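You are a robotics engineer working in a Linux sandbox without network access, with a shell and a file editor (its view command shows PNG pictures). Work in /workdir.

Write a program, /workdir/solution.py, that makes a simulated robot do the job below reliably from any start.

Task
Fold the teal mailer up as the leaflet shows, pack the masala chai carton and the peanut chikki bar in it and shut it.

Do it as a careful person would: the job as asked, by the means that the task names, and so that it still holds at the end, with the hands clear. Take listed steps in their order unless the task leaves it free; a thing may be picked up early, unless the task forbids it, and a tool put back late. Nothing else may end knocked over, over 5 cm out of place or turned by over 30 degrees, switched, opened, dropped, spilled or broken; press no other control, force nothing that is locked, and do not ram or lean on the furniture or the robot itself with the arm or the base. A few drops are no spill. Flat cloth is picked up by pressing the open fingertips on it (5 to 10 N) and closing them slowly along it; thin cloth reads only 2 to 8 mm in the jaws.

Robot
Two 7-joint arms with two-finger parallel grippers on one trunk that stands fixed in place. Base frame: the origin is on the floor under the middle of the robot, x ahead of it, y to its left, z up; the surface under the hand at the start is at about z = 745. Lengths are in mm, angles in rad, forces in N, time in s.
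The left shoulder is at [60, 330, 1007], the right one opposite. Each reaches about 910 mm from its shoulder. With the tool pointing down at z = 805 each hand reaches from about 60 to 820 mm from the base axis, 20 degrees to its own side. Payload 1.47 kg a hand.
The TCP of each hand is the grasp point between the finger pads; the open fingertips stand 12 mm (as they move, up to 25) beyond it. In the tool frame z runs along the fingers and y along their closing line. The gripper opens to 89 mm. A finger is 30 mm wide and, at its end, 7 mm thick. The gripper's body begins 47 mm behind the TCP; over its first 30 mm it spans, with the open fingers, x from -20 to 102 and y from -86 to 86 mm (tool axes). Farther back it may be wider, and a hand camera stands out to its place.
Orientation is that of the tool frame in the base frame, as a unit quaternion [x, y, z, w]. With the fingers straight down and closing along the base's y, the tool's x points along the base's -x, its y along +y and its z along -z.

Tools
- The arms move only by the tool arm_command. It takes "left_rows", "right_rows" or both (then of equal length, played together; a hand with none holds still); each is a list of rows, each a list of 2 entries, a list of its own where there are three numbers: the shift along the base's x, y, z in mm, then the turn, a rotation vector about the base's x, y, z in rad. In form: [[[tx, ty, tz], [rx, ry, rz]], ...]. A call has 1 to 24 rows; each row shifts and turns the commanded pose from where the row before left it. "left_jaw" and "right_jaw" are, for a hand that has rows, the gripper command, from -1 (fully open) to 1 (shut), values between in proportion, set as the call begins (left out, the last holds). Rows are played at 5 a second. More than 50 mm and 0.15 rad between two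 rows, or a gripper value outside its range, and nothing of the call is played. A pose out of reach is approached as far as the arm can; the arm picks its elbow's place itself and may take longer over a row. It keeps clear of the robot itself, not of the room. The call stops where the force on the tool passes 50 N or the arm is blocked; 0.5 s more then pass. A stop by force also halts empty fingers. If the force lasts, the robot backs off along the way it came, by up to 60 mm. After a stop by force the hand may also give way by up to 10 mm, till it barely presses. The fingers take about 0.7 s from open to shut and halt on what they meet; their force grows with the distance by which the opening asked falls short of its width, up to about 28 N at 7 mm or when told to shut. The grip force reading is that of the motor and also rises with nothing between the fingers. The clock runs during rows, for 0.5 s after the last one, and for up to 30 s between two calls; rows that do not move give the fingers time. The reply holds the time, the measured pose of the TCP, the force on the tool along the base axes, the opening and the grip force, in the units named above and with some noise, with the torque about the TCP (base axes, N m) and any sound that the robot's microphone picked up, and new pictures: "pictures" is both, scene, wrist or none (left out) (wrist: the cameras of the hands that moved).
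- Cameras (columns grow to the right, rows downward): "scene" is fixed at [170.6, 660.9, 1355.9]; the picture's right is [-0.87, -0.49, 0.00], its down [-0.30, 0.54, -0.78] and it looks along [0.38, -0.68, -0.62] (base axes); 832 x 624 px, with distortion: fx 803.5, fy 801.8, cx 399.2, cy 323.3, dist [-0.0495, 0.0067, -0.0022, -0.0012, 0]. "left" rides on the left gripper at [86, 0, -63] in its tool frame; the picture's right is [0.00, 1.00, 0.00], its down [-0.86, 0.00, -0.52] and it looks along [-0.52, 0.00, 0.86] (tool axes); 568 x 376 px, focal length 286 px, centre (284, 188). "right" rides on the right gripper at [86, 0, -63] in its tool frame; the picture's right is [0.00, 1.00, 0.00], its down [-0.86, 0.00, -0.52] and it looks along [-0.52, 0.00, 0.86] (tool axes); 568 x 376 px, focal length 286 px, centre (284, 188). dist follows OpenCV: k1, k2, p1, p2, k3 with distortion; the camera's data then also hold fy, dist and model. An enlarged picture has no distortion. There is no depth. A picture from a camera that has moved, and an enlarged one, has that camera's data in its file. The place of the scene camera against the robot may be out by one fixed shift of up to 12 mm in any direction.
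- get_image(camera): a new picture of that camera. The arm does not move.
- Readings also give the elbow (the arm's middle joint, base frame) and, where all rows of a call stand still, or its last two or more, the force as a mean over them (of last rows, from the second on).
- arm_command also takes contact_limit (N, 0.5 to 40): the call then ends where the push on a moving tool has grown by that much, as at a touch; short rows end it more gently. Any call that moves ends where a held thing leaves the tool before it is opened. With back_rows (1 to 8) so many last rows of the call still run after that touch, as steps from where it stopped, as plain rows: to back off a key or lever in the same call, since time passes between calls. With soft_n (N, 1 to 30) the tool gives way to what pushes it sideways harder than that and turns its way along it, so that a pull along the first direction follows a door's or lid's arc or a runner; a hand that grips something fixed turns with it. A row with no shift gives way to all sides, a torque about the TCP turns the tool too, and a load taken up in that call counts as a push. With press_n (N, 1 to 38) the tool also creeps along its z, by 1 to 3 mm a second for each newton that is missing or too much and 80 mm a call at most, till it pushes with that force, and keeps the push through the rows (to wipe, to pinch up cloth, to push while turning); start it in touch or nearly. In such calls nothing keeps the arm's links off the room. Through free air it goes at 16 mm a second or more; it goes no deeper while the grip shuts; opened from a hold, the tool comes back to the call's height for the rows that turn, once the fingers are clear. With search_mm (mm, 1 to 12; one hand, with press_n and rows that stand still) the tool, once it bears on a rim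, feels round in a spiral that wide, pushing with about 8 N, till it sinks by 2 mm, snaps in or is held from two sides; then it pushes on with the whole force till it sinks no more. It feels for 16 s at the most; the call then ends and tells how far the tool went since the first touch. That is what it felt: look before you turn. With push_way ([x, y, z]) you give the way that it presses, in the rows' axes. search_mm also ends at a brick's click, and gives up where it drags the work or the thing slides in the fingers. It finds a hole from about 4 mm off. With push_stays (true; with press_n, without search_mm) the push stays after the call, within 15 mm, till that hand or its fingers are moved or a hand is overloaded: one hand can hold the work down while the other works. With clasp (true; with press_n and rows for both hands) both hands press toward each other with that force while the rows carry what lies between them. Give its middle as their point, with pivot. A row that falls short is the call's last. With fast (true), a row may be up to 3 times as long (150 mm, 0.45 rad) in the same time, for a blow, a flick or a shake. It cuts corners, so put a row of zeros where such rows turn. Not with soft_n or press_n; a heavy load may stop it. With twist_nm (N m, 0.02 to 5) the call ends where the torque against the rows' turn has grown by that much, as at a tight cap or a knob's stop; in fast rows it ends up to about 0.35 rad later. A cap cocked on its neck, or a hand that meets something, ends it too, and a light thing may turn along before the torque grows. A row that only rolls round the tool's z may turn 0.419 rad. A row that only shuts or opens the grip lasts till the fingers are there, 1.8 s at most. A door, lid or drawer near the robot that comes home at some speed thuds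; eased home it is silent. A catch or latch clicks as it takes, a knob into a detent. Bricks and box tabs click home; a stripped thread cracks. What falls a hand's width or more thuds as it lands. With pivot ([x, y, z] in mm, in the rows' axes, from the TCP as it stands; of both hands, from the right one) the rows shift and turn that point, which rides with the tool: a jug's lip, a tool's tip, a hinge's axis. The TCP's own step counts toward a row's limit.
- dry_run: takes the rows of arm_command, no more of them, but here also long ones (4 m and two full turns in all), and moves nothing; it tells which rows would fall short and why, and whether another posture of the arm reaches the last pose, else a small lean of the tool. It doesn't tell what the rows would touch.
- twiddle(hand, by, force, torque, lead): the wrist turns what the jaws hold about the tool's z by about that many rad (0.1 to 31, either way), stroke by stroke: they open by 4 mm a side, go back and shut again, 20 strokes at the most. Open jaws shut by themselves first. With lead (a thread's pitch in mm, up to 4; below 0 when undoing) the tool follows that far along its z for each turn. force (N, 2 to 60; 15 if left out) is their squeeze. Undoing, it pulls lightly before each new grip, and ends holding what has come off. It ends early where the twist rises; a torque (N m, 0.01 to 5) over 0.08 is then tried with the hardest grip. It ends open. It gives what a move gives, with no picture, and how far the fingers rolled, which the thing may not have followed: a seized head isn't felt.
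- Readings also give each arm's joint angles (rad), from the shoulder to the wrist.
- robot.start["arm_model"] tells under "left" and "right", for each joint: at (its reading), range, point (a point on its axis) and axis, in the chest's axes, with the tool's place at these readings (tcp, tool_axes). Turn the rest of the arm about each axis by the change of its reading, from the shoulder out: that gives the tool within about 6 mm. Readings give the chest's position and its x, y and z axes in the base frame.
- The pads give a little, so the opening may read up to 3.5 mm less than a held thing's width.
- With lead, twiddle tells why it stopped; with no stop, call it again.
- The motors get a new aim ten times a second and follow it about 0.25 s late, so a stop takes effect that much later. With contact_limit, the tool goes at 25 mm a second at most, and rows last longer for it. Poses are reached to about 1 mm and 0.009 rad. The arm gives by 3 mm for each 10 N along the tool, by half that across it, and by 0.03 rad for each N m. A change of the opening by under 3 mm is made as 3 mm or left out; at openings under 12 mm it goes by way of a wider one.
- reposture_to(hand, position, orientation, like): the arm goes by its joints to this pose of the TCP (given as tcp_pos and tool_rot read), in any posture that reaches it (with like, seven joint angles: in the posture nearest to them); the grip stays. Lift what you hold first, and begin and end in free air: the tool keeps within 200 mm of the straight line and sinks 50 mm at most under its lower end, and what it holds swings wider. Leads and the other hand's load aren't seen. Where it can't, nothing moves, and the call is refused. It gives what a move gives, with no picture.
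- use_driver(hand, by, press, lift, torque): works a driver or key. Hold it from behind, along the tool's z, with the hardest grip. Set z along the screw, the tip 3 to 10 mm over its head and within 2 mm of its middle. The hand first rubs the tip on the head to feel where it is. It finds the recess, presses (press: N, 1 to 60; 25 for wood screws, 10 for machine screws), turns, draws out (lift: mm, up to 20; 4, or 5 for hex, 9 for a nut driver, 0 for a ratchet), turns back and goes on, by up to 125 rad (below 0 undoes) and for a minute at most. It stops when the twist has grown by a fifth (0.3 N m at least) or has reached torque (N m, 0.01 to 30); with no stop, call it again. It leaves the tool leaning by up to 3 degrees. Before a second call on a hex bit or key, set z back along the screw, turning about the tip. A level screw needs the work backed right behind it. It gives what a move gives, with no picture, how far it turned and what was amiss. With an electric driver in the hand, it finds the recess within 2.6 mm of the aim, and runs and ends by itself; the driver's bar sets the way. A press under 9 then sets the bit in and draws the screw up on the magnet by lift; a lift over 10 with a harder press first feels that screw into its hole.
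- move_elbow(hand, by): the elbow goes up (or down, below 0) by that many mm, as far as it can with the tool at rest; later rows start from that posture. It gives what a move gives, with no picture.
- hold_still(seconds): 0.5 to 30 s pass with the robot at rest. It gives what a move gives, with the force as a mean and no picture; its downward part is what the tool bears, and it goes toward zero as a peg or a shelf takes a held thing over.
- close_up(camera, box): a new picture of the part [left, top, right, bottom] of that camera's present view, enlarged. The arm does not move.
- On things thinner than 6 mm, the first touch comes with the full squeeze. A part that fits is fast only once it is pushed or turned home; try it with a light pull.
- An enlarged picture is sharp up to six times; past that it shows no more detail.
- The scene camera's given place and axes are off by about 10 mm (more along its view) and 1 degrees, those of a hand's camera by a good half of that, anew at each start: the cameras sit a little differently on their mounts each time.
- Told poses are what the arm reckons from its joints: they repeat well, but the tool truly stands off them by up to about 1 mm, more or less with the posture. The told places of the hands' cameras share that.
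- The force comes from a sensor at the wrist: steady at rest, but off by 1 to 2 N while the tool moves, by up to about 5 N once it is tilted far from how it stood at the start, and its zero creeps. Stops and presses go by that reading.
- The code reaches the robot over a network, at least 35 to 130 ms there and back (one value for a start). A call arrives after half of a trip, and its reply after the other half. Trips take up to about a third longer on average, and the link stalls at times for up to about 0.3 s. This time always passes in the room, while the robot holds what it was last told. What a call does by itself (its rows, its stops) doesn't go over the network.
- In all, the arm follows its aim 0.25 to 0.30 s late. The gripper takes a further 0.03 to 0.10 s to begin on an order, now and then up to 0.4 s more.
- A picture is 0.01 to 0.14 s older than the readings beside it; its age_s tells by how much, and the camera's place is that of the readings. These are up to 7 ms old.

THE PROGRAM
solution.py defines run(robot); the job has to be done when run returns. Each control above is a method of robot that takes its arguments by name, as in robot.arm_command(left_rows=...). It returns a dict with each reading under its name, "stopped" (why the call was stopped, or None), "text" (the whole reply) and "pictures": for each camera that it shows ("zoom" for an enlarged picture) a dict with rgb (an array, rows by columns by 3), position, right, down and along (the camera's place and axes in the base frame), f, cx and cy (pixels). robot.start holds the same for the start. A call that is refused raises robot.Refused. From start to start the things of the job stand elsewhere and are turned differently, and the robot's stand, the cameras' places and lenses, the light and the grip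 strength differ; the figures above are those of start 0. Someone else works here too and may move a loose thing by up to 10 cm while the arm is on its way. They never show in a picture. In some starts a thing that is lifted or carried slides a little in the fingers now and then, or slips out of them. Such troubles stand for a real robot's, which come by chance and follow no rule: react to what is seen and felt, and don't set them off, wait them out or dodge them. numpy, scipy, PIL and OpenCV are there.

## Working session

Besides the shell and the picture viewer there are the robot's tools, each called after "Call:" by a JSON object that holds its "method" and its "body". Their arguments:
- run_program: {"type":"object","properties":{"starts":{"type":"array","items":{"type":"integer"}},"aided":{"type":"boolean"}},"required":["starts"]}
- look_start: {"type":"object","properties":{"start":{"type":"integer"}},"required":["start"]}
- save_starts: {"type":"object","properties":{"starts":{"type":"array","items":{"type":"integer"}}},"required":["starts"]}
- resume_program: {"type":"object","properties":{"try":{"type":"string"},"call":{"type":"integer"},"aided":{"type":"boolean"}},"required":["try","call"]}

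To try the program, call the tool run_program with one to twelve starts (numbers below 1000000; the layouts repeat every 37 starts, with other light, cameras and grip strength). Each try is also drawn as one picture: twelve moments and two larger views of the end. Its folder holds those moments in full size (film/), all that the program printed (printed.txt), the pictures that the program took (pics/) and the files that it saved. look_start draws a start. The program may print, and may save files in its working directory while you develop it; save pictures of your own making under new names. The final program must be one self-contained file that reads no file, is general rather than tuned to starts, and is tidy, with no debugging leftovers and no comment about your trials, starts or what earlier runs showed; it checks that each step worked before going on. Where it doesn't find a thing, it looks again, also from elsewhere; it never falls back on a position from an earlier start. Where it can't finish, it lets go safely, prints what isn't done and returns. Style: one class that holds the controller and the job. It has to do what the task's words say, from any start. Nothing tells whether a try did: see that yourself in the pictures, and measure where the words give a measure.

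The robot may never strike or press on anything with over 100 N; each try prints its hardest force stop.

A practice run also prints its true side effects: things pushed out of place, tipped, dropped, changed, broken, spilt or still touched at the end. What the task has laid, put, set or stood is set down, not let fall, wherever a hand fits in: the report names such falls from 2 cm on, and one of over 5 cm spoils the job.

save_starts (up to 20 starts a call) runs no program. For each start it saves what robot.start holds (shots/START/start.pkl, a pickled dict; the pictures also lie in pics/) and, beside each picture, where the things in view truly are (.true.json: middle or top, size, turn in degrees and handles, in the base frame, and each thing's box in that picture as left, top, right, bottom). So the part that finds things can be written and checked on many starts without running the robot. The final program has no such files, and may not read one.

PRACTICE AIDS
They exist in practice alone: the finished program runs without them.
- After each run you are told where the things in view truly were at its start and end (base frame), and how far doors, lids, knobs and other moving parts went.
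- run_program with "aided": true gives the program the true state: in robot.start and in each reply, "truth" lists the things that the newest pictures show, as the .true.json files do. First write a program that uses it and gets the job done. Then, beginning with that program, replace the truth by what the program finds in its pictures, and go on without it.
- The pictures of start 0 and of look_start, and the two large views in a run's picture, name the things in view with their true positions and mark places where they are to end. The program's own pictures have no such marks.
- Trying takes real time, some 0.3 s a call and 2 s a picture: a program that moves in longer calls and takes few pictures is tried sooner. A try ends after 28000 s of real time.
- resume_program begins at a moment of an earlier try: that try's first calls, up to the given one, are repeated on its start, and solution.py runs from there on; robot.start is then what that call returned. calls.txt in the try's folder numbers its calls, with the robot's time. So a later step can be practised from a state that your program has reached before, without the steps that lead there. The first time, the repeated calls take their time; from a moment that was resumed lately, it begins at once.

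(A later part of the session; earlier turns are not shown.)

```bash
cd /workdir && cat src/5arrange.py src/6fold.py
```

```text
    # ------------------------------------------------------------------ surveying and placing the blank

    def survey(self):
        """Look at the table from all sides; the flat blank also serves to calibrate the cameras."""
        def visit(poses):
            self.move({g: [pose] for g, pose in poses.items()}, turn_step=22, dwell=1)
            return [self.snap(g) for g in HAND]

        self.move({g: [np.r_[self.aim[g][:2], 1110, self.aim[g][3:]]] for g in HAND}, jaws={1: 0, -1: 0})
        stations = [{g: vec(x, -g * y, 1100, g * azimuth, 0, 0) for g in HAND}
                    for x, y, azimuth in [(400, 170, 165), (540, 240, 90), (620, 170, 0), (560, 260, -90)]]
        for g in sorted(HAND, key=lambda g: g * self.aim[g][1], reverse=True):
            self.repose(g, stations[0][g])
        views = [view for poses in stations for view in visit(poses)]
        self.search(views, range(0, 360, 4))
        self.require(self.fit(views, calibrate=True), "the flat mailer cannot be made out")
        middle = self.blank_middle(self.place)
        views += visit({g: vec(min(middle.real, 600) - 30, np.clip(middle.imag, -150, 150) - g * 150, 950, -g * 60, 0, 0)
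                        for g in HAND})
        calibration = self.mount
        if not self.fit(views, calibrate=True):
            self.mount = calibration
        self.map_table(views)
        for name in GOODS:
            self.goods[name] = self.find_thing(views, name)
            self.require(self.goods[name] is not None, f"the {name} cannot be made out")

    @staticmethod
    def blank_middle(place):
        return complex(*place[:2]) + cis(place[2]) * BLANK_MIDDLE

    def crowding(self, start, start_turn, end, end_turn):
        """For each slide of the blank's middle and turn, how deep it would cut into other things."""
        start, start_turn, end, end_turn = np.broadcast_arrays(start, start_turn, end, end_turn)
        depth = 3 * np.maximum(0, 8 - self.room)
        for name, spot in self.goods.items():
            local = (TABLE_GRID - complex(*spot[:2])) / cis(spot[2])
            width, length, _ = GOODS[name][0]
            depth += np.maximum(0, 8 - np.maximum(abs(local.real) - width / 2, abs(local.imag) - length / 2))
        rim = np.concatenate([points[::3] for points, _ in RIMS.values()]) - BLANK_MIDDLE
        total = 0
        for part in np.linspace(0.1, 1, 10):
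            middles, turns = start + part * (end - start), start_turn + part * (end_turn - start_turn)
            total += on_grid(depth, middles.reshape(-1, 1) + cis(turns.reshape(-1, 1)) * rim).max(1) ** 2
        return np.sqrt(total).reshape(start.shape)

    def next_slide(self):
        """The middle and turn to slide the blank to next, on a free way to the table's edge,
        where it should lie square, near the robot's middle and with its front wall overhanging."""
        middle, now = self.blank_middle(self.place), self.place[2]
        point, angle = self.edge
        skews = np.arange(-12, 13, 4)
        turns = now + wrap(angle - 90 - now) + skews
        fronts = point + 1j * cis(angle) * np.arange(-195, 196, 15)[:, None]
        goals = fronts + cis(turns) * (BLANK_MIDDLE + 76j)
        cost = (fronts.imag / 70) ** 2 + 0.3 * abs(skews) + 0.01 * abs(goals - middle)
        direct = cost + self.crowding(middle, now, goals, turns) + 1000 * (abs(turns - now) > 50)
        offsets = np.arange(-80, 81, 20)
        vias = (middle + offsets[:, None] + 1j * offsets).reshape(-1, 1, 1)
        detour = cost + 4 + np.maximum(0, 130 - self.inside_edge(vias)) + 0.01 * abs(vias - middle)
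        first = now + (turns - now) / np.ceil(abs(turns - now) / 50 + 1e-9)
        detour += self.crowding(middle, now, vias, first) + self.crowding(vias, first, vias, turns)
        detour += self.crowding(vias, turns, goals, turns)
        self.plan = direct.min(), detour.min()  #DEV
        if direct.min() <= detour.min():
            i, k = np.unravel_index(direct.argmin(), direct.shape)
            return goals[i, k], turns[k]
        via, _, k = np.unravel_index(detour.argmin(), detour.shape)
        return vias.flat[via], first[k]

    def slide_blank(self, goal, goal_turn):
        """Press on the flat blank with both hands, far apart, and slide and turn it."""
        middles = np.linspace(self.blank_middle(self.place), goal, 13)
        turns = np.linspace(self.place[2], goal_turn, 13)
        spots = [x + 1j * y for x in range(-200, 201, 10) for y in range(-100, 271, 10) if any(
            cv2.pointPolygonTest(np.float32(panel[3]), (x, y), True) >= 18 for panel in PANELS.values())]
        ways = middles + cis(turns) * (np.array(spots)[:, None] - BLANK_MIDDLE)
        off_table = np.maximum(0, 30 - self.inside_edge(ways)).max(1)
        tracks = {}
        for g in HAND:
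            stretch = np.maximum(0, abs(ways - self.shoulder(g)) - 700).max(1)
            wanted = middles[6] * (1 - g * 150j / abs(middles[6]))
            way = ways[np.argmin(abs(ways[:, 6] - wanted) + 5 * (off_table + stretch))]
            inward = self.shoulder(g) - way[6]
            lean = -8j * g + np.clip((abs(inward) - 560) / 12, 0, 14) * inward / abs(inward)
            angles = [(a - turns[6], lean.real, lean.imag) for a in turns]
            tracks[g] = np.array([np.r_[raised(place, TABLE_Z + 10) - tip_length(0) * tool_axes(*tool)[:, 2], tool]
                                  for place, tool in zip(way, angles)])
        rise = np.r_[UP, 0, 0, 0]
        self.move({g: [track[0] + height * rise for height in (90, 60, 0)] for g, track in tracks.items()})
        self.send({g: [STILL] * 6 for g in HAND}, press_n=6, push_way=[0, 0, -1])
        self.move({g: list(self.aim[g] + track[1:] - track[0]) for g, track in tracks.items()},
                  step=14, press_n=6, push_way=[0, 0, -1])
        self.move({g: [self.aim[g] + 20 * rise, self.aim[g] + 70 * rise] for g in HAND})

    def arrange_blank(self, g):
        for _ in range(9):
            overhang = -self.inside_edge(complex(*self.to_base((25 * g, -119.5, 0))[:2]))
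            goal, goal_turn = self.next_slide()
            if 28 < overhang < 62 and abs(goal - self.blank_middle(self.place)) < 50 and abs(goal_turn - self.place[2]) < 9:
                return
            self.release(-g)
            self.slide_blank(goal, goal_turn)
            self.look(g, 90)
        raise RuntimeError("the blank cannot be brought to the table's edge")

    # ------------------------------------------------------------------ looking and holding

    @staticmethod
    def lookout(azimuth):
        """A waypoint above and beside the mailer from which the hand's camera sees it."""
        return (145 + 30 * cosd(azimuth), 10 + 80 * sind(azimuth), 235), azimuth, \
            (12 * max(0, cosd(azimuth)), 12 * min(0, sind(azimuth)))

    def park(self, g, azimuth):
        """Bring a free hand to its lookout, with the elbow up."""
        self.release(g)
        goal = self.pose(g, *self.lookout(azimuth), opening=0)
        self.move({g: [np.r_[goal[:3], self.aim[g][3] + np.clip(goal[3] - self.aim[g][3], -30, 30), goal[4:]]]},
                  jaws={g: 0})
        if abs(goal[3] - self.aim[g][3]) > 1 or abs(self.read(g, "joint angles")[2]) > 0.35:
            self.repose(g, goal)

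    def track(self, views):
        """Bring the mailer's place and folds up to date; tells whether it was found."""
        expected = dict(self.folds)
        self.fit(views)
        self.folds.update(expected)
        for name in self.in_work:
            self.scan_fold(views, name)
        if self.fit(views):
            return True
        self.folds.update(expected)
        return False

    def look(self, g, azimuth=255):
        """Find the mailer from the lookout; if it is not where it was, also from higher up."""
        self.park(g, azimuth)
        place, views = self.place.copy(), [self.snap(g)]
        if self.track(views):
            return
        for other in (0, 90):
            self.place = place
            self.repose(g, self.pose(g, (150, 40 * sind(other), 330), other))
            views.append(self.snap(g))
            self.search(views, place[2] + np.arange(-60, 61, 3))
            if self.track(views):
                self.park(g, azimuth)
                return
        self.place = place
        raise RuntimeError("the mailer cannot be made out")

    def hold(self, g, where, azimuth, lean, spot, newtons=28, slant=0.35):
        """Press the mailer to the table with the shut fingers, leaning out of the other hand's way."""
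        x, y, z = where
        if g in self.holds:
            self.release(g)
        else:
            self.park(g, azimuth)
            self.path(g, ((x + 50, y, 115), azimuth, (lean, 0), spot))
        self.path(g, *[((x + 12, y, z + 30), azimuth, (lean, 0), spot)] * 2, ((x, y, z + 4), azimuth, (lean, 0), spot))
        inward = self.shoulder(g) - complex(*self.aim[g][:2])
        way = raised(slant * inward / abs(inward), -1)
        self.holds[g] = way
        self.press(g, newtons, 8, way, push_stays=True)
        self.require(abs(self.tip(g, spot)[2] - z) < 4, "the holding finger missed its place")

    def pinch(self, g):
        """Take the front wall between the fingers."""
        self.release(g)
        self.path(g, ((110, -61, 125), 180, (30, 0)), *[((75, -61, 80), 180, (30, 0))] * 3,
                  ((45, -59, 24), 180, (30, 0)), opening=40, dwell=1)
        self.holds[g] = None
        self.path(g, ((45, -56.5, 24), 180, (30, 0)), opening=0, dwell=3)
        self.require(1 < self.read(g, "opening") < 6, "the front wall is not in the fingers")

    def release(self, g):
        if g not in self.holds:
            return
        way = self.holds.pop(g)
        back = -tool_axes(*self.aim[g][3:])[:, 2]
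        if way is None:
            self.jaw(g, 30)
            self.shift(g, 75 * back)
        else:
            self.aim[g], self.aim_unsure[g] = self.measured(g), False
            self.shift(g, -12 * way, -12 * way + 40 * (back + UP))
            self.aim_unsure[g] = True

    # ------------------------------------------------------------------ folding the box

    def fold_front(self, g):
        """Lift the front wall from under the table's edge and crease it well past upright."""
        if self.folds["front"] < 20:
            self.arrange_blank(g)
        self.hold(-g, (15, 30, 3), 90, 33, PAD, 26)
        self.look(g, 90)
        self.require(np.linalg.norm(self.tip(-g, PAD)[:2] - (15, 30)) < 12, "the blank has moved")
        under = vec(0, 0.5, -0.866)
        tips = [(25, -140, 80), (25, -128, 25), (25, -128, -26), (25, -108, -26)]
        tips += [on_wall(-1, a, 63, 25) + under * depth
                 for a, depth in [(0, 23), (8, 22), (16, 20), (28, 18), (42, 16), (60, 13)]]
        if self.folds["front"] >= 20:
            tips = [(25, -140, 80), (25, -135, 12)] + tips[-3:]
        self.path(g, *[(tip, 90, (0, -30), TOE) for tip in tips[:2]])
        self.path(g, *[(tip, 90, (0, -30), TOE) for tip in tips[2:]], step=25)
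        self.folds["front"] = 84
        self.path(g, *[(on_wall(-1, a, up, 25), 90, (0, -lean), TOE) for a, up, lean in
                       [(75, 51, 28), (90, 52, 25), (110, 53, 20), (125, 53, 15), (140, 53, 12), (150, 53, 10)]], dwell=25)
        self.path(g, *[(on_wall(-1, a, 53, 25), 90, (0, -8), TOE) for a in (125, 100, 70)], ((40, -110, 100), 90))
        self.folds["front ear", 1] = self.folds["front ear", -1] = -10
        self.look(g, 70)
        self.require(self.folds["front"] > 72, "the front wall does not stand")

    def crease_back(self, g):
        """Hold the back wall down and raise the floor by the front wall; laid down again, the
        floor leaves the back wall and the lid slanting off the table."""
        def lifted(a):
            pitch = 0.72 * a
            tip = 45, 56.5 - 113 * cosd(a) + 22.6 * sind(pitch), HALF_CARD + 113 * sind(a) + 22.6 * cosd(pitch)
            return tip, 180, (30, 0), (0, 0), -pitch

        if self.folds["back"] > 20:
            return
        self.hold(-g, (70, 88, 3), 90, 33, PAD, 22)
        self.pinch(g)
        self.path(g, *map(lifted, range(0, 61, 10)), dwell=20)
        self.path(g, *map(lifted, (50, 40, 30)))
        self.folds["back"] = 30
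        self.release(-g)
        self.path(-g, ((190, 60, 90), 90, (33, 0), PAD))
        self.path(g, *map(lifted, (20, 10, 0)))
        self.holds[-g] = -UP
        self.hold(-g, (162, 10, 3), 90, 33, PAD, 30)
        self.look(g)
        self.require(self.folds["back"] > 20, "the back wall did not rise")

    def fold_back(self, g):
        """Push the lid up from behind its wing, then crease the back wall well past upright."""
        def behind(a, up, x, lower=0, lean=32):
            return on_wall(1, a, up, x) - lower * UP, 270, (lean, 0), TOE

        if -g not in self.holds:
            self.hold(-g, (162, 10, 3), 90, 33, PAD, 30)
            self.look(g)
        self.path(g, ((185, 60, 130), 270, (25, 0)), *[(tip, 270, (25, 0), TOE) for tip in
                                                       [(175, 215, 80), (108, 228, 50), (100, 225, 15)]])
        self.path(g, behind(20, 158, 84, 40, 25), behind(27, 157, 86, 36, 25), behind(35, 156, 88, 32, 27),
                  behind(45, 156, 90, 27, 30), behind(60, 156, 93, 22, 30), step=25)
        self.folds["back"] = 88
        self.path(g, behind(75, 157, 93, 22, 30), behind(90, 132, 98), behind(105, 128, 98), behind(120, 120, 90),
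                  behind(130, 100, 76), behind(138, 75, 68), behind(142, 58, 62), behind(147, 54, 60), step=25, dwell=45)
        self.path(g, behind(140, 60, 64), behind(134, 80, 70), behind(128, 100, 80), behind(118, 122, 95),
                  behind(100, 128, 100), behind(85, 130, 103), behind(68, 130, 108),
                  ((200, 110, 130), 270, (32, 0)), ((200, 0, 140), 270, (20, 0)), step=25)
        self.folds["back ear", 1] = self.folds["back ear", -1] = -14
        self.look(g)
        self.require(self.folds["back"] > 78, "the back wall does not stand")

    def fold_ear(self, g, end):
        """Sweep an ear of the front (end -1) or back wall inward, almost flat on its wall."""
        def against(a, z, lean):
            along, normal = vec(cosd(a), -end * sind(a), 0), vec(-sind(a), -end * cosd(a), 0)
            touch = vec(90, end * (56.5 + 0.15 * z), z) + 39 * along - HALF_CARD * normal
            return touch - np.clip(normal * (4, 3, 0), -1, 1) * (5, 14.7, 0), 270, lean

        name = "back ear" if end > 0 else "front ear", g
        if -g not in self.holds:
            self.park(g, 255)
            self.look(-g, 0)
            self.hold(-g, (35, 0, 3), 0, 30, TOE)
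            self.look(g)
        if end > 0:
            approach = [((190, 20, 85), (35, -8)), ((185, 115, 55), (52, -8)), ((170, 120, 40), (52, -10)),
                        ((131, 120, 30), (54, -14)), ((131, 100, 30), (54, -18))]
            sweep = [((130, 60, 29), 270, (54, -18)), ((127, 36, 26), 270, (53, -18)), ((121, 25, 22), 270, (50, -15)),
                     ((114, 16, 20), 270, (46, -12)), ((97, 8, 15), 270, (33, -10)),
                     against(115, 12, (20, -8)), against(140, 10, (12, -8)), against(163, 9, (10, -8))]
        else:
            approach = [(tip, (15, 0)) for tip in [(170, -104, 70), (160, -106, 24), (126, -106, 20)]]
            sweep = [against(a, z, (lean, 0)) for a, z, lean in
                     [(-20, 18, 15), (15, 16, 15), (45, 16, 15), (70, 16, 12), (90, 16, 10),
                      (115, 14, 10), (140, 11, 10), (163, 10, 10)]]
        self.path(g, *[(tip, 270, lean) for tip, lean in approach])
        self.folds[name] = 91
        self.path(g, *sweep, step=12, turn_step=4, dwell=15)
        self.path(g, against(140, 12, (10, -3)), against(115, 16, (12, -3)), against(90, 22, (15, -3)),
                  ((125, 0, 50), 270, (20, -3)), ((150, -5, 85), 270, (20, 0)), step=25)
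        self.look(g)
        self.require(self.folds[name] > 65, "the ear still stands out")

    def fold_side(self, g):
        """Raise an outer side wall, roll its inner wall down over the ears and click the tabs in."""
        if self.holds.get(-g, UP) is not None:
            self.park(g, 255)
            self.look(-g)
            self.pinch(-g)
        if self.folds["back"] < 85:
            self.straighten_back(g)
        self.look(g)
        self.raise_side(g)
        self.lock_side(g)

    def straighten_back(self, g):
        self.path(g, *[(tip, 270, (32, 0)) for tip in [(200, 20, 140), (195, 135, 130), (110, 135, 130)]],
                  *[(on_wall(1, a, 130, 100), 270, (32, 0), TOE) for a in (65, 80, 97)], step=35, dwell=3)
        self.path(g, (on_wall(1, 72, 130, 100), 270, (32, 0), TOE), ((200, 115, 130), 270, (32, 0)),
                  ((200, 0, 140), 270, (20, 0)))
        self.folds.update(back=87, front=90)

    def raise_side(self, g):
        """Rock the box to lift the side off the table, get under it and push it up and over."""
        pivot, tilt = (95, 11) if self.folds["outer", -g] > 45 else (200, 9)

        def rocked(part):
            a, arm = part * tilt, pivot - 45
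            tip = pivot - arm * cosd(a) + 24 * sind(a), -56.5, arm * sind(a) + 24 * cosd(a)
            return self.pose(-g, tip, 180, (30 + a, 0))

        def beside(x, z, lean, spot=(0, 0)):
            return (x, -3, z), 270, (lean, 0), spot

        def outside(a, up, lean, spot):
            return beside(93.4 + up * cosd(a) + HALF_CARD * sind(a), HALF_CARD + up * sind(a), lean, spot)

        def low(*places):
            return [self.pose(g, *beside(x, z, 45)) for x, z in places]

        self.path(g, beside(235, 140, 30))
        self.move({g: low((245, 80), (250, 65), (238, 28)), -g: [rocked(0), rocked(1)]}, dwell=1)
        self.move({g: low((212, 28), (210, 30), (206, 35), (199, 42)),
                   -g: [rocked(part) for part in (1, 0.67, 0.33, 0)]}, step=8)
        self.path(g, outside(32, 108, 45, PAD), outside(45, 108, 42, PAD), outside(60, 110, 35, PAD),
                  outside(75, 112, 28, PAD), step=20)
        finger = (0, 27)
        self.path(g, outside(77, 112, 25, finger), opening=46, step=12)
        self.path(g, *[beside(*place, finger) for place in
                       [(95, 113, 20), (80, 112, 18), (62, 100, 15), (52, 84, 10), (48, 66, 6)]], step=10)
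        self.path(g, beside(47, 52, 3, finger), beside(46, 38, 0, finger), step=7)

    def lock_side(self, g):
        """Squeeze the inner wall to the outer one, then press on their top with the palm."""
        clicks = self.clicks
        for opening, z in [(38, 28), (32, 16), (32, 8), (20, 8), (0, 8)]:
            width = max(opening, 10)
            self.move({g: [self.pose(g, (95.3 - width / 2, -3, z), 270, opening=width)]}, jaws={g: opening},
                      step=6, dwell=2 if opening else 8)
        self.folds.update({("outer", g): 90, ("top", g): 93, ("inner", g): 86})
        self.jaw(g, 16)
        self.path(g, ((89, -3, 12), 270), ((89, 8, 20), 270, (0, -15)), ((89, 22, 25), 270, (0, -30)), step=12, dwell=1)
        self.press(g, 7, 6)
        self.press(g, 7, 4, jaws={g: 0})
        self.press(g, 12, 3, jaws={g: 16})
        self.press(g, 36, 10)
        self.shift(g, turn(0, 0, self.place[2]) @ (0, -3, 10))
        self.path(g, ((89, 0, 80), 270, (0, -20)), ((100, -15, 110), 270, (0, -5)), opening=26)
        self.look(g)
        self.require(self.clicks > clicks and self.folds["outer", g] > 80, "the tabs did not click in")

    # ------------------------------------------------------------------ shutting it

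    def hold_rim(self, g):
        """Press on the top of a side wall, unless that hand holds already."""
        if g not in self.holds:
            self.park(-g, 0)
            self.look(g, 0)
            self.hold(g, (90, -24, 66), 0, 15, TOE, 20, slant=0)
            self.look(-g, 0)

    def fold_flap(self, g):
        """Take the tuck flap by its corner and turn it about its crease, the lid staying upright."""
        def corner(pitch, lid=0, out=0):
            tip = 45 + out * sind(FLAP_LEAN), *on_flap(lid, pitch - lid, 24 + out * cosd(FLAP_LEAN), 0)
            return tip, 0, (FLAP_LEAN, 0), (0, 0), pitch

        self.hold_rim(-g)
        first = max(0, self.folds["flap"])
        self.path(g, corner(first, out=75), corner(first, out=65), corner(first), opening=70, dwell=1)
        self.path(g, corner(first), opening=0, dwell=4)
        self.require(1 < self.read(g, "opening") < 6, "the tuck flap is not in the fingers")
        self.folds["flap"] = 65
        self.path(g, *[corner(a, -a / 11) for a in np.linspace(first, 110, 12)], turn_step=7, dwell=15)
        self.path(g, corner(100, -7), corner(90, -4), corner(80, -2), corner(72), turn_step=7)
        self.jaw(g, 36)
        self.path(g, corner(72, out=50), corner(60, out=70), corner(30, out=110), turn_step=7)
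        self.look(g, 0)
        self.require(self.folds["flap"] > 50, "the tuck flap is not folded")

    def fold_wing(self, g):
        """Sweep a lid wing forward, almost flat on the lid."""
        def against(a, lean, lid=5, out=43):
            y, z = on_lid(lid, 52, off=0)
            y += HALF_CARD * cosd(a) - out * sind(a) + 4.2 * np.clip(3 * cosd(a), -1, 1)
            return (82.3 + out * cosd(a) + HALF_CARD * sind(a), y, z), 0, lean, HEEL

        self.hold_rim(-g)
        self.path(g, ((190, 80, 160), 0, (45, 0)), ((160, 85, 125), 0, (45, 0), HEEL), ((125, 85, 117), 0, (45, 0), HEEL))
        self.folds["wing", g] = 94
        self.path(g, *[against(a, (45, 0), 10) for a in (0, 25, 50, 70, 90)], against(115, (45, -8)),
                  against(140, (42, -16), 2), against(160, (40, -22), 0), against(175, (40, -24), -3), step=12, dwell=20)
        self.path(g, against(150, (42, -20)), against(120, (45, -10)), against(90, (45, 0)),
                  against(60, (45, 0), out=50), ((170, -20, 140), 0, (35, 0)), step=20)
        self.look(g, 0)
        self.require(self.folds["wing", g] > 80, "the wing is not folded")

    def lower_lid(self, g):
        """Crease the lid by pushing it down till the tuck flap is just above the front wall."""
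        def behind(a, off=HALF_CARD):
            return (28, *on_lid(a, 95, off=off) + (4.2, 0)), 0

        self.hold_rim(-g)
        self.path(g, ((110, 85, 215), 0, (5, 0)), ((28, 88, 200), 0), behind(0, 28))
        self.folds["lid"] = 32
        self.path(g, *map(behind, (0, 20, 40, 52, 62)), step=20, dwell=20)
        self.path(g, behind(45), behind(30), ((60, 10, 205), 0))
        self.look(g, 0)
        self.require(self.folds["lid"] > 22, "the lid did not come down")

    def tuck_lid(self, g):
        """Lead the tuck flap behind the front wall with a fingertip, then press the lid home."""
        def against(lid, flap, off=HALF_CARD):
            corner = 4.2 * np.clip((lid + flap - 125) / 15, -1, 1) * vec(cosd(35), sind(35))
            return (28, *on_flap(lid, flap, 36, off) - corner), 0, (0, -35)

        self.hold_rim(-g)
        lid, flap = self.folds["lid"] + self.folds["back"] - 90, self.folds["flap"]
        if lid < 62:
            self.path(g, ((40, -30, 205), 0, (0, -15)), against(lid, flap, 25), against(lid, flap))
            self.path(g, against(lid + 4, 85), against(min(lid + 10, 50), 105), against(52, 110), against(58, 110),
                      against(64, 109), against(69, 106), step=10, dwell=20)
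            self.path(g, against(69, 106, 12), ((28, -72, 110), 0, (0, -25)), ((60, -60, 170), 0, (0, -10)))
            self.folds.update(lid=69, flap=102)
            self.look(g, 0)
            self.require(self.folds["lid"] > 60 and self.folds["flap"] > 92, "the tuck flap is not in the box")
        self.path(g, ((28, -40, 140), 0, (0, -10)))
        self.folds.update(lid=91, flap=88)
        self.path(g, ((28, -42, 85), 0, (0, -10)), ((28, -44, 70), 0, (0, -10)), step=8, contact_limit=14)
        self.press(g, 9, 20)
        height = self.tip(g)[2]
        self.shift(g, 60 * UP)
        self.look(g, 0)
        self.require(height < 67 and self.folds["lid"] > 85, "the lid is not home")
```

```bash
cd /workdir && cat src/7pack.py src/8job.py src/9dev.py build.py
```

```text
    # ------------------------------------------------------------------ packing

    def over_thing(self, g, spot, height, opening):
        """The pose to take a thing by its long sides, with the camera on the freer end."""
        place = complex(*spot[:2])
        outward = place - self.shoulder(g)
        heading = np.angle(outward, deg=True)

        def freedom(azimuth):
            camera = place + 95 * cis(azimuth)
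            tall = self.rim()[self.rim()[:, 2] > TABLE_Z + 70] @ [1, 1j, 0]
            room = np.clip(on_grid(self.room, camera).item(), -10, 40)
            return room + 2 * min(abs(tall - camera).min(), 70) - 4 * max(0, abs(azimuth - heading) - 160)

        azimuth = max(heading + wrap(spot[2] + vec(90, 270) - heading), key=freedom)
        lean = -np.clip((abs(outward) - 680) / 4, 0, 20) * outward / abs(outward)
        tool = azimuth, lean.real, lean.imag
        return np.r_[raised(place, TABLE_Z + height) - tip_length(opening) * tool_axes(*tool)[:, 2], tool]

    def in_box(self, spot):
        return (abs(self.to_mailer(vec(*spot[:2], 0))[:2]) < (90, 56)).all()

    def sight(self, g, name):
        """Where a thing lies on the table or in the box, as the hand's camera sees it now, or None."""
        view = self.snap(g)
        spot = self.find_thing([view], name)
        if spot is not None and self.in_box(spot):
            spot = self.find_thing([view], name, 2 * HALF_CARD)
        return spot

    def seek(self, g, name):
        """Look for a thing from high over its last place and over the box."""
        views = []
        for x, y, _ in (self.goods[name], self.place):
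            for azimuth in (90 * g, 0):
                self.repose(g, vec(min(x, 620), y, 1090, azimuth, 0, 0))
                views.append(self.snap(g))
        spot = self.find_thing(views, name)
        self.require(spot is not None, f"the {name} cannot be made out")
        return spot

    def pick(self, g, name):
        """Hover till the thing is seen where the hand expects it, then take it lightly."""
        width = GOODS[name][0][0]
        self.path(g, self.lookout(180)[:1] + (200,), opening=width + 24)
        self.repose(g, self.over_thing(g, self.goods[name], 260, width))
        for _ in range(4):
            self.move({g: [self.over_thing(g, self.goods[name], height, width) for height in (240, 110)]})
            spot = self.sight(g, name)
            steady = spot is not None and np.linalg.norm((spot - self.goods[name])[:2]) < 15
            if not steady:
                self.shift(g, 150 * UP)
            self.goods[name] = self.seek(g, name) if spot is None else spot
            if steady:
                break
        self.require(steady, f"the {name} does not lie still")
        floor = 3 if self.in_box(spot) else 0
        self.move({g: [self.over_thing(g, spot, height, width) for height in (100, 90, 75 if floor else 28)]})
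        slant = np.linalg.norm(self.aim[g][4:])
        touched = self.move({g: [self.over_thing(g, spot, floor + 4 + 0.4 * slant, width)]}, step=5, contact_limit=7)
        self.require(not touched or self.tip(g)[2] < floor + 13, f"the fingers did not get round the {name}")
        self.jaw(g, width - 4, 4)
        self.require(abs(self.read(g, "opening") - width - 0.5) < 3, f"the {name} is not in the fingers")

    def pack(self, name):
        """Carry a thing low over the table, lift it over the wall and set it down in the box."""
        (width, _, _), x = GOODS[name]
        g = 1 if x > 0 else -1
        self.park(-g, 255)
        self.look(g)
        self.pick(g, name)
        self.look(-g)
        here = self.tip(g)
        poses = [self.aim[g] + np.r_[height * UP, 0, 0, 0] for height in (12, 80 - here[2])]
        if not self.in_box(self.goods[name]):
            beside = self.pose(g, (np.clip(here[0], 200, 240), min(here[1], 0), 80), 270)
            if here[1] > 0:
                poses.append(np.r_[self.pose(g, (max(here[0], 245), min(here[1], 110), 80), 270)[:3], poses[-1][3:]])
                poses.append(np.r_[self.pose(g, (245, -10, 80), 270)[:3], poses[-1][3], 0, 0])
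            poses.append(beside)
        poses += [self.pose(g, (abs(x), -2, z), 270) for z in (80, 78)]
        self.move({g: poses}, carrying=True)
        self.require(self.read(g, "opening") > width - 2.5, f"the {name} slipped out of the fingers")
        self.sight(g, name)  #DEV
        self.path(g, ((abs(x), -2, 3), 270), step=5, contact_limit=4, carrying=True)
        self.jaw(g, width + 8)
        self.path(g, ((abs(x), -2, 100), 270), ((abs(x), -2, 125), 270))
        spot = self.sight(g, name)
        self.path(g, ((120, -40, 150), 270))
        self.require(spot is not None, f"the {name} is not seen in the box")
        self.goods[name] = spot
        off = self.to_mailer(vec(*spot[:2], 0))[:2] - (x, 2)
        self.require(abs(off).max() < 11 and abs(sind(spot[2] - self.place[2])) < 0.17, f"the {name} lies askew")

    # ------------------------------------------------------------------ the job

    def steps(self):
        """What each step is called, the folds it changes, its method and that method's arguments."""
        yield "finding the things", [], self.survey
        yield "sliding the blank to the table's edge", [], self.arrange_blank, self.nearer_hand()
        g = self.nearer_hand()
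        yield "folding up the front wall", ["front"], self.fold_front, g
        yield "creasing the back wall", ["back"], self.crease_back, g
        yield "folding up the back wall", ["back"], self.fold_back, g
        for side in (g, -g):
            yield f"folding in the {HAND[side]} back ear", [("back ear", side)], self.fold_ear, side, 1
            yield f"folding in the {HAND[side]} front ear", [("front ear", side)], self.fold_ear, side, -1
        for side in (-g, g):
            yield f"rolling the {HAND[side]} side wall", [("outer", side)], self.fold_side, side
        for name in GOODS:
            yield f"packing the {name}", [], self.pack, name
        yield "folding the tuck flap", ["flap"], self.fold_flap, -g
        for side in (-g, g):
            yield f"folding the {HAND[side]} lid wing", [("wing", side)], self.fold_wing, side
        yield "lowering the lid", ["lid"], self.lower_lid, g
        yield "tucking the lid in", ["lid", "flap"], self.tuck_lid, g

    def nearer_hand(self):
        lid = complex(*self.to_base((0, 200, 0))[:2])
        return min(HAND, key=lambda g: abs(lid - self.shoulder(g)))

    def let_go(self):
        """Free both hands and draw them back along their fingers."""
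        for g in sorted(HAND, key=lambda g: g in self.holds):
            try:
                if g in self.holds:
                    self.release(g)
                else:
                    self.aim[g] = self.measured(g)
                    if self.read(g, "opening") > 1:
                        self.jaw(g, self.read(g, "opening") + 12)
                    back = -tool_axes(*self.aim[g][3:])[:, 2]
                    self.shift(g, 10 * back, np.clip(250 - self.tip(g)[2], 20, 110) * back)
            except (RuntimeError, self.robot.Refused) as trouble:
                print(f"Drawing back the {HAND[g]} hand: {trouble}.")

    def attempt(self, what, folds, method, *arguments):
        """Do one step; after trouble let go, look at what is there and try again."""
        self.in_work = folds
        for again in range(4):
            try:
                if again and folds:
                    self.look(arguments[0], 0)
                method(*arguments)
                return True
            except (RuntimeError, self.robot.Refused) as trouble:
                print(f"Trouble in {what}: {trouble}.")
                self.let_go()
        return False

    def run(self):
        steps = self.steps()
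        for step in steps:
            if not self.attempt(*step):
                print("Not done:", ", ".join([step[0]] + [later[0] for later in steps]) + ".")
                return
        self.let_go()
        print("The mailer is folded, packed and shut.")


def run(robot):
    MailerJob(robot).run()


import pickle, base64, zlib, sys, traceback
np.set_printoptions(precision=1, suppress=True, linewidth=200)
TN = {'front': 'front wall', 'back': 'back wall', 'lid': 'lid', 'flap': 'tuck flap'}
SH = {'front': 'F', 'back': 'B', 'lid': 'lid', 'flap': 'flap'}
for g_ in HAND:
    for k_, v_, s_ in [('front ear', 'front ear', 'fe'), ('back ear', 'back ear', 'be'), ('outer', 'outer wall', 'O'), ('top', 'wall top', 'T'), ('inner', 'inner wall', 'I'), ('wing', 'lid wing', 'w')]:
        TN[k_, g_] = HAND[g_] + ' ' + v_; SH[k_, g_] = HAND[g_][0] + s_
KEEP = 'place folds mount opening aim aim_unsure holds goods clicks edge room in_work T hands'.split()
class Proxy:
    def __init__(s, r, n): s.r = r; s.n = n; s.T = {}; s.now = []; s.Refused = r.Refused; s.start = dict(r.start); s.start.setdefault('arm_model', RESUME and RESUME['arm_model'])
    def __getattr__(s, k):
        def f(**a):
            s.n += 1; r = getattr(s.r, k)(**a); s.now = [t['name'] for t in r.get('truth', [])]
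            s.T.update({t['name']: t for t in r.get('truth', [])})
            x = [l[:200] for l in r['text'].split('\n') if not l.startswith(('clock', 'left_', 'right_', 'chest', 'stops so far')) and 'joints allow' not in l and 'as was asked' not in l]
            if x and k != 'get_image': log('   !', s.n, x)
            return r
        return f
def log(*a):
    with open('log.txt', 'a') as f: print(*a, file=f)
class Dev(MailerJob):
    hands = ()
    def state(s): return {k: getattr(s, k) for k in KEEP if hasattr(s, k)}
    def nearer_hand(s):
        s.nh = getattr(s, 'nh', 0) + 1
        if len(s.hands) < s.nh: s.hands += (super().nearer_hand(),)
        return s.hands[s.nh - 1]
    def note(s, r):
        super().note(r); f = sys._getframe(); names = []
        while f: names.append((f.f_code.co_name, f.f_lineno)); f = f.f_back
        who = next(n for n in names if n[0] not in ('note', 'send', 'move', 'path', 'shift', 'jaw', 'press'))
        M = turn(0, 0, s.place[2])
        with open('moves.txt', 'a') as f: print(s.robot.n, r['clock'], *who, *[f"{HAND[g][0]}{s.tip(g)} F{s.read(g, 'wrist_force') @ M} w{s.read(g, 'opening')}" for g in HAND], file=f)
        with open('q.txt', 'a') as f: print(s.robot.n, *who, *[f"{s.read(g, 'joint angles')} {s.read(g, 'elbow').round()}" for g in HAND], file=f)
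    def view(s, g, picture):
        st = s.state(); st.pop('room', 0)
        pickle.dump(dict(g=g, picture=picture, reading={k: v for k, v in s.reading.items() if k != 'pictures'}, state=st, T=s.robot.T, now=s.robot.now), open(f'v{s.robot.n:03d}.pkl', 'wb'))
        return super().view(g, picture)
    def track(s, views):
        ok = super().track(views); T = s.robot.T; m = T.get('teal mailer')
        tr = lambda k: T['teal mailer ' + TN[k]]['now'] if 'teal mailer ' + TN[k] in s.robot.now else np.nan
        log(' look', s.robot.n, HAND[views[0]['g']][0], 'ok' if ok else 'FAIL', f'{s.agreement:.2f}', s.doubt, s.place, 'err', m and np.r_[s.to_mailer(vec(*m['centre']))[:2], wrap(m['yaw'] - s.place[2]), m['tilt']],
            *[f'{SH[k]}={s.folds[k]:.0f}/{tr(k):.0f}' for k in TN if k in s.in_work or k in ('front', 'back') or abs(s.folds[k] - tr(k)) > 5])
        return ok
    def sight(s, g, name):
        r = super().sight(g, name); t = s.robot.T.get(name)
        log(' sight', s.robot.n, r, s.fits, t and (t['centre'], t['yaw'] % 180, t['tilt'])); return r
    def next_slide(s):
        r = super().next_slide(); log(' plan', np.round(r), np.round(s.plan, 1), np.round(s.edge, 1)); return r
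    def let_go(s):
        e = sys.exc_info()[1]
        if e:
            log('TROUBLE', s.robot.n, e); s.troubles = getattr(s, 'troubles', 0) + 1; s.robot.get_image(camera='scene')
            if s.troubles > MAXTROUBLE: raise StopIteration
        super().let_go()
    def attempt(s, what, *a):
        s.k = getattr(s, 'k', -1) + 1
        if RESUME and s.k < RESUME['k']: return True
        s.T = s.robot.T
        pickle.dump(dict(s.state(), k=s.k, n=s.robot.n, arm_model=s.arm_model), open(f's{s.k:02d}.pkl', 'wb'))
        log('STEP', s.k, what, 'call', s.robot.n, 't', s.reading['clock'])
        if s.k > LAST: raise StopIteration
        return super().attempt(what, *a)
def run(robot):
    j = Dev(Proxy(robot, RESUME['n'] if RESUME else 0))
    if RESUME:
        j.__dict__.update({k: RESUME[k] for k in KEEP if k in RESUME}); j.robot.T = j.T
    try: j.run()
    except StopIteration: print('stopped at step', j.k)
    except Exception: print(traceback.format_exc()[-900:])
"""build.py final | build.py [last=N] [trouble=N] [from=runs/X/sNN.pkl]"""
import sys,glob,base64,zlib,pickle
a=dict(x.split('=') for x in sys.argv[1:] if '=' in x)
s=''.join(open(f).read() for f in sorted(glob.glob('src/[1-8]*.py')))
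if 'final' in sys.argv: s=''.join(l for l in s.splitlines(True) if '#DEV' not in l)
else:
    s+=open('src/9dev.py').read()+f"LAST={a.get('last',99)}\nMAXTROUBLE={a.get('trouble',0)}\nRESUME=None\n"
    if 'from' in a:
        b=open(a['from'],'rb').read(); s+=f"RESUME=pickle.loads(zlib.decompress(base64.b64decode({base64.b64encode(zlib.compress(b))!r})))\n"; print('resume at call',pickle.loads(b)['n'])
compile(s,'solution.py','exec'); open('solution.py','w').write(s)
```

```bash
cd /workdir && python3 build.py last=2 trouble=0 && ls runs | tail -5
```

```text
054_start11
055_start10
055_start5
055_start6
055_start9
```

Call:
{"method": "run_program", "body": {"starts": [11,9], "aided": true}}

```text
start 11: the program ran to its end; ended at 7 s after 8 calls; force stops 0; side effects: none; picture: runs/056_start11/film.png
truly, at the start (base frame, mm): teal mailer middle [475.0, -18.0, 746.0], turned -109.0 degrees; masala chai carton middle [479.0, 277.0, 755.0], turned -63.0 degrees; teal mailer inside top [479.0, -19.0, 748.0], turned -109.0 degrees; peanut chikki bar middle [570.0, -272.0, 753.0], turned -136.0 degrees; teal mailer right lid wing middle [606.0, -174.0, 746.0], turned to 0.0 degrees (shut 90.0, open 0.0); teal mailer right back ear middle [519.0, -154.0, 746.0], turned to 0.0 degrees (shut 90.0, open 0.0); teal mailer right inner wall middle [412.0, -201.0, 746.0], turned to 0.0 degrees (shut 90.0, open 0.0); teal mailer right wall top middle [423.0, -169.0, 746.0], turned to 0.0 degrees (shut 90.0, open 0.0); teal mailer right outer wall middle [434.0, -136.0, 746.0], turned to -0.0 degrees (shut 90.0, open 0.0); teal mailer lid middle [640.0, -74.0, 746.0], turned to -0.0 degrees (shut 90.0, open 0.0); brass sev die middle [458.0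, -519.0, 767.0], turned -13.0 degrees; teal mailer back wall middle [558.0, -46.0, 746.0], turned to -0.0 degrees (shut 90.0, open 0.0); teal mailer left front ear middle [430.0, 119.0, 746.0], turned to -0.0 degrees (shut 90.0, open 0.0); teal mailer tuck flap middle [718.0, -101.0, 746.0], turned to -0.0 degrees (shut 90.0, open 0.0); die rest middle [414.0, -509.0, 755.0], turned -103.0 degrees; steel gathiya die middle [369.0, -498.0, 767.0], turned -13.0 degrees
truly, at the end (base frame, mm): teal mailer middle [475.0, -18.0, 746.0], turned -109.0 degrees; masala chai carton middle [479.0, 277.0, 755.0], turned -63.0 degrees; teal mailer inside top [479.0, -19.0, 748.0], turned -109.0 degrees; peanut chikki bar middle [570.0, -272.0, 753.0], turned -136.0 degrees; teal mailer right wall top middle [423.0, -169.0, 746.0], turned to 0.0 degrees (shut 90.0, open 0.0); teal mailer right inner wall middle [412.0, -201.0, 746.0], turned to 0.0 degrees (shut 90.0, open 0.0); teal mailer right outer wall middle [434.0, -136.0, 746.0], turned to -0.0 degrees (shut 90.0, open 0.0); teal mailer left front ear middle [430.0, 119.0, 746.0], turned to -0.0 degrees (shut 90.0, open 0.0); teal mailer right front ear middle [355.0, -98.0, 746.0], turned to -0.0 degrees (shut 90.0, open 0.0); teal mailer right back ear middle [519.0, -154.0, 746.0], turned to 0.0 degrees (shut 90.0, open 0.0); teal mailer left wall top middle [527.0, 134.0, 746.0], turned to 0.0 degrees (shut 90.0, open 0.0); teal mailer left outer wall middle [515.0, 101.0, 746.0], turned to -0.0 degrees (shut 90.0, open 0.0); teal mailer left inner wall middle [538.0, 166.0, 746.0], turned to 0.0 degrees (shut 90.0, open 0.0); teal mailer front wall middle [392.0, 11.0, 746.0], turned to 0.0 degrees (shut 90.0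, open 0.0); teal mailer back wall middle [558.0, -46.0, 746.0], turned to -0.0 degrees (shut 90.0, open 0.0); teal mailer right lid wing middle [606.0, -174.0, 746.0], turned to 0.0 degrees (shut 90.0, open 0.0)
truly, parts that move: teal mailer right lid wing turns from 90 (shut) to 0 (open) degrees: 0 at the start, 0 to 0 on the way, 0 at the end; teal mailer right back ear turns from 90 (shut) to 0 (open) degrees: 0 at the start, 0 to 0 on the way, 0 at the end; teal mailer right inner wall turns from 90 (shut) to 0 (open) degrees: 0 at the start, 0 to 0 on the way, 0 at the end; teal mailer right wall top turns from 90 (shut) to 0 (open) degrees: 0 at the start, 0 to 0 on the way, 0 at the end; teal mailer right outer wall turns from 90 (shut) to 0 (open) degrees: -0 at the start, -0 to -0 on the way, -0 at the end; teal mailer lid turns from 90 (shut) to 0 (open) degrees: -0 at the start, -0 to -0 on the way, -0 at the end; teal mailer back wall turns from 90 (shut) to 0 (open) degrees: -0 at the start, -0 to -0 on the way, -0 at the end; teal mailer left front ear turns from 90 (shut) to 0 (open) degrees: -0 at the start, -0 to -0 on the way, -0 at the end
Trouble in finding the things: row 1 steps farther than a row can; nothing moved.
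stopped at step 0

start 9: the program ran to its end; ended at 6 s after 8 calls; force stops 0; side effects: none; picture: runs/056_start9/film.png
truly, at the start (base frame, mm): teal mailer middle [630.0, 253.0, 746.0], turned 129.0 degrees; masala chai carton middle [363.0, 408.0, 755.0], turned -151.0 degrees; teal mailer inside top [627.0, 251.0, 748.0], turned 129.0 degrees; peanut chikki bar middle [594.0, -69.0, 753.0], turned -72.0 degrees; teal mailer left lid wing middle [560.0, 62.0, 746.0], turned to 0.0 degrees (shut 90.0, open 0.0); teal mailer right inner wall middle [509.0, 404.0, 746.0], turned to 0.0 degrees (shut 90.0, open 0.0); teal mailer right wall top middle [530.0, 378.0, 746.0], turned to 0.0 degrees (shut 90.0, open 0.0); teal mailer right outer wall middle [552.0, 351.0, 746.0], turned to -0.0 degrees (shut 90.0, open 0.0); teal mailer left back ear middle [635.0, 109.0, 746.0], turned to 0.0 degrees (shut 90.0, open 0.0); teal mailer right back ear middle [491.0, 289.0, 746.0], turned to 0.0 degrees (shut 90.0, open 0.0); teal mailer tuck flap middle [430.0, 92.0, 746.0], turned to -0.0 degrees (shut 90.0, open 0.0); teal mailer lid middle [494.0, 144.0, 746.0], turned to -0.0 degrees (shut 90.0, open 0.0); teal mailer right front ear middle [626.0, 397.0, 746.0], turned to -0.0 degrees (shut 90.0, open 0.0); teal mailer right lid wing middle [428.0, 226.0, 746.0], turned to 0.0 degrees (shut 90.0, open 0.0); teal mailer back wall middle [561.0, 198.0, 746.0], turned to -0.0 degrees (shut 90.0, open 0.0); teal mailer left inner wall middle [752.0, 102.0, 746.0], turned to 0.0 degrees (shut 90.0, open 0.0)
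truly, at the end (base frame, mm): teal mailer middle [630.0, 253.0, 746.0], turned 129.0 degrees; masala chai carton middle [363.0, 408.0, 755.0], turned -151.0 degrees; teal mailer inside top [627.0, 251.0, 748.0], turned 129.0 degrees; peanut chikki bar middle [594.0, -69.0, 753.0], turned -72.0 degrees; teal mailer right lid wing middle [428.0, 226.0, 746.0], turned to 0.0 degrees (shut 90.0, open 0.0); teal mailer tuck flap middle [430.0, 92.0, 746.0], turned to -0.0 degrees (shut 90.0, open 0.0); teal mailer lid middle [494.0, 144.0, 746.0], turned to -0.0 degrees (shut 90.0, open 0.0); teal mailer right back ear middle [491.0, 289.0, 746.0], turned to 0.0 degrees (shut 90.0, open 0.0); teal mailer back wall middle [561.0, 198.0, 746.0], turned to -0.0 degrees (shut 90.0, open 0.0); teal mailer left lid wing middle [560.0, 62.0, 746.0], turned to 0.0 degrees (shut 90.0, open 0.0); teal mailer right outer wall middle [552.0, 351.0, 746.0], turned to -0.0 degrees (shut 90.0, open 0.0); steel gathiya die middle [610.0, -340.0, 767.0], turned 14.0 degrees; teal mailer left back ear middle [635.0, 109.0, 746.0], turned to 0.0 degrees (shut 90.0, open 0.0); teal mailer right wall top middle [530.0, 378.0, 746.0], turned to 0.0 degrees (shut 90.0, open 0.0); teal mailer right inner wall middle [509.0, 404.0, 746.0], turned to 0.0 degrees (shut 90.0, open 0.0); press cap middle [563.0, -439.0, 793.0], turned 14.0 degrees
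truly, parts that move: teal mailer left lid wing turns from 90 (shut) to 0 (open) degrees: 0 at the start, 0 to 0 on the way, 0 at the end; teal mailer right inner wall turns from 90 (shut) to 0 (open) degrees: 0 at the start, 0 to 0 on the way, 0 at the end; teal mailer right wall top turns from 90 (shut) to 0 (open) degrees: 0 at the start, 0 to 0 on the way, 0 at the end; teal mailer right outer wall turns from 90 (shut) to 0 (open) degrees: -0 at the start, -0 to -0 on the way, -0 at the end; teal mailer left back ear turns from 90 (shut) to 0 (open) degrees: 0 at the start, 0 to 0 on the way, 0 at the end; teal mailer right back ear turns from 90 (shut) to 0 (open) degrees: 0 at the start, 0 to 0 on the way, 0 at the end; teal mailer tuck flap turns from 90 (shut) to 0 (open) degrees: -0 at the start, -0 to -0 on the way, -0 at the end; teal mailer lid turns from 90 (shut) to 0 (open) degrees: -0 at the start, -0 to -0 on the way, -0 at the end
Trouble in finding the things: row 1 steps farther than a row can; nothing moved.
stopped at step 0
```

```bash
cd /workdir && sed -i 's/, turn_step=22, dwell=1)/, dwell=1)/' src/5arrange.py && python3 build.py last=4 trouble=0
```

```text
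(no output)
```

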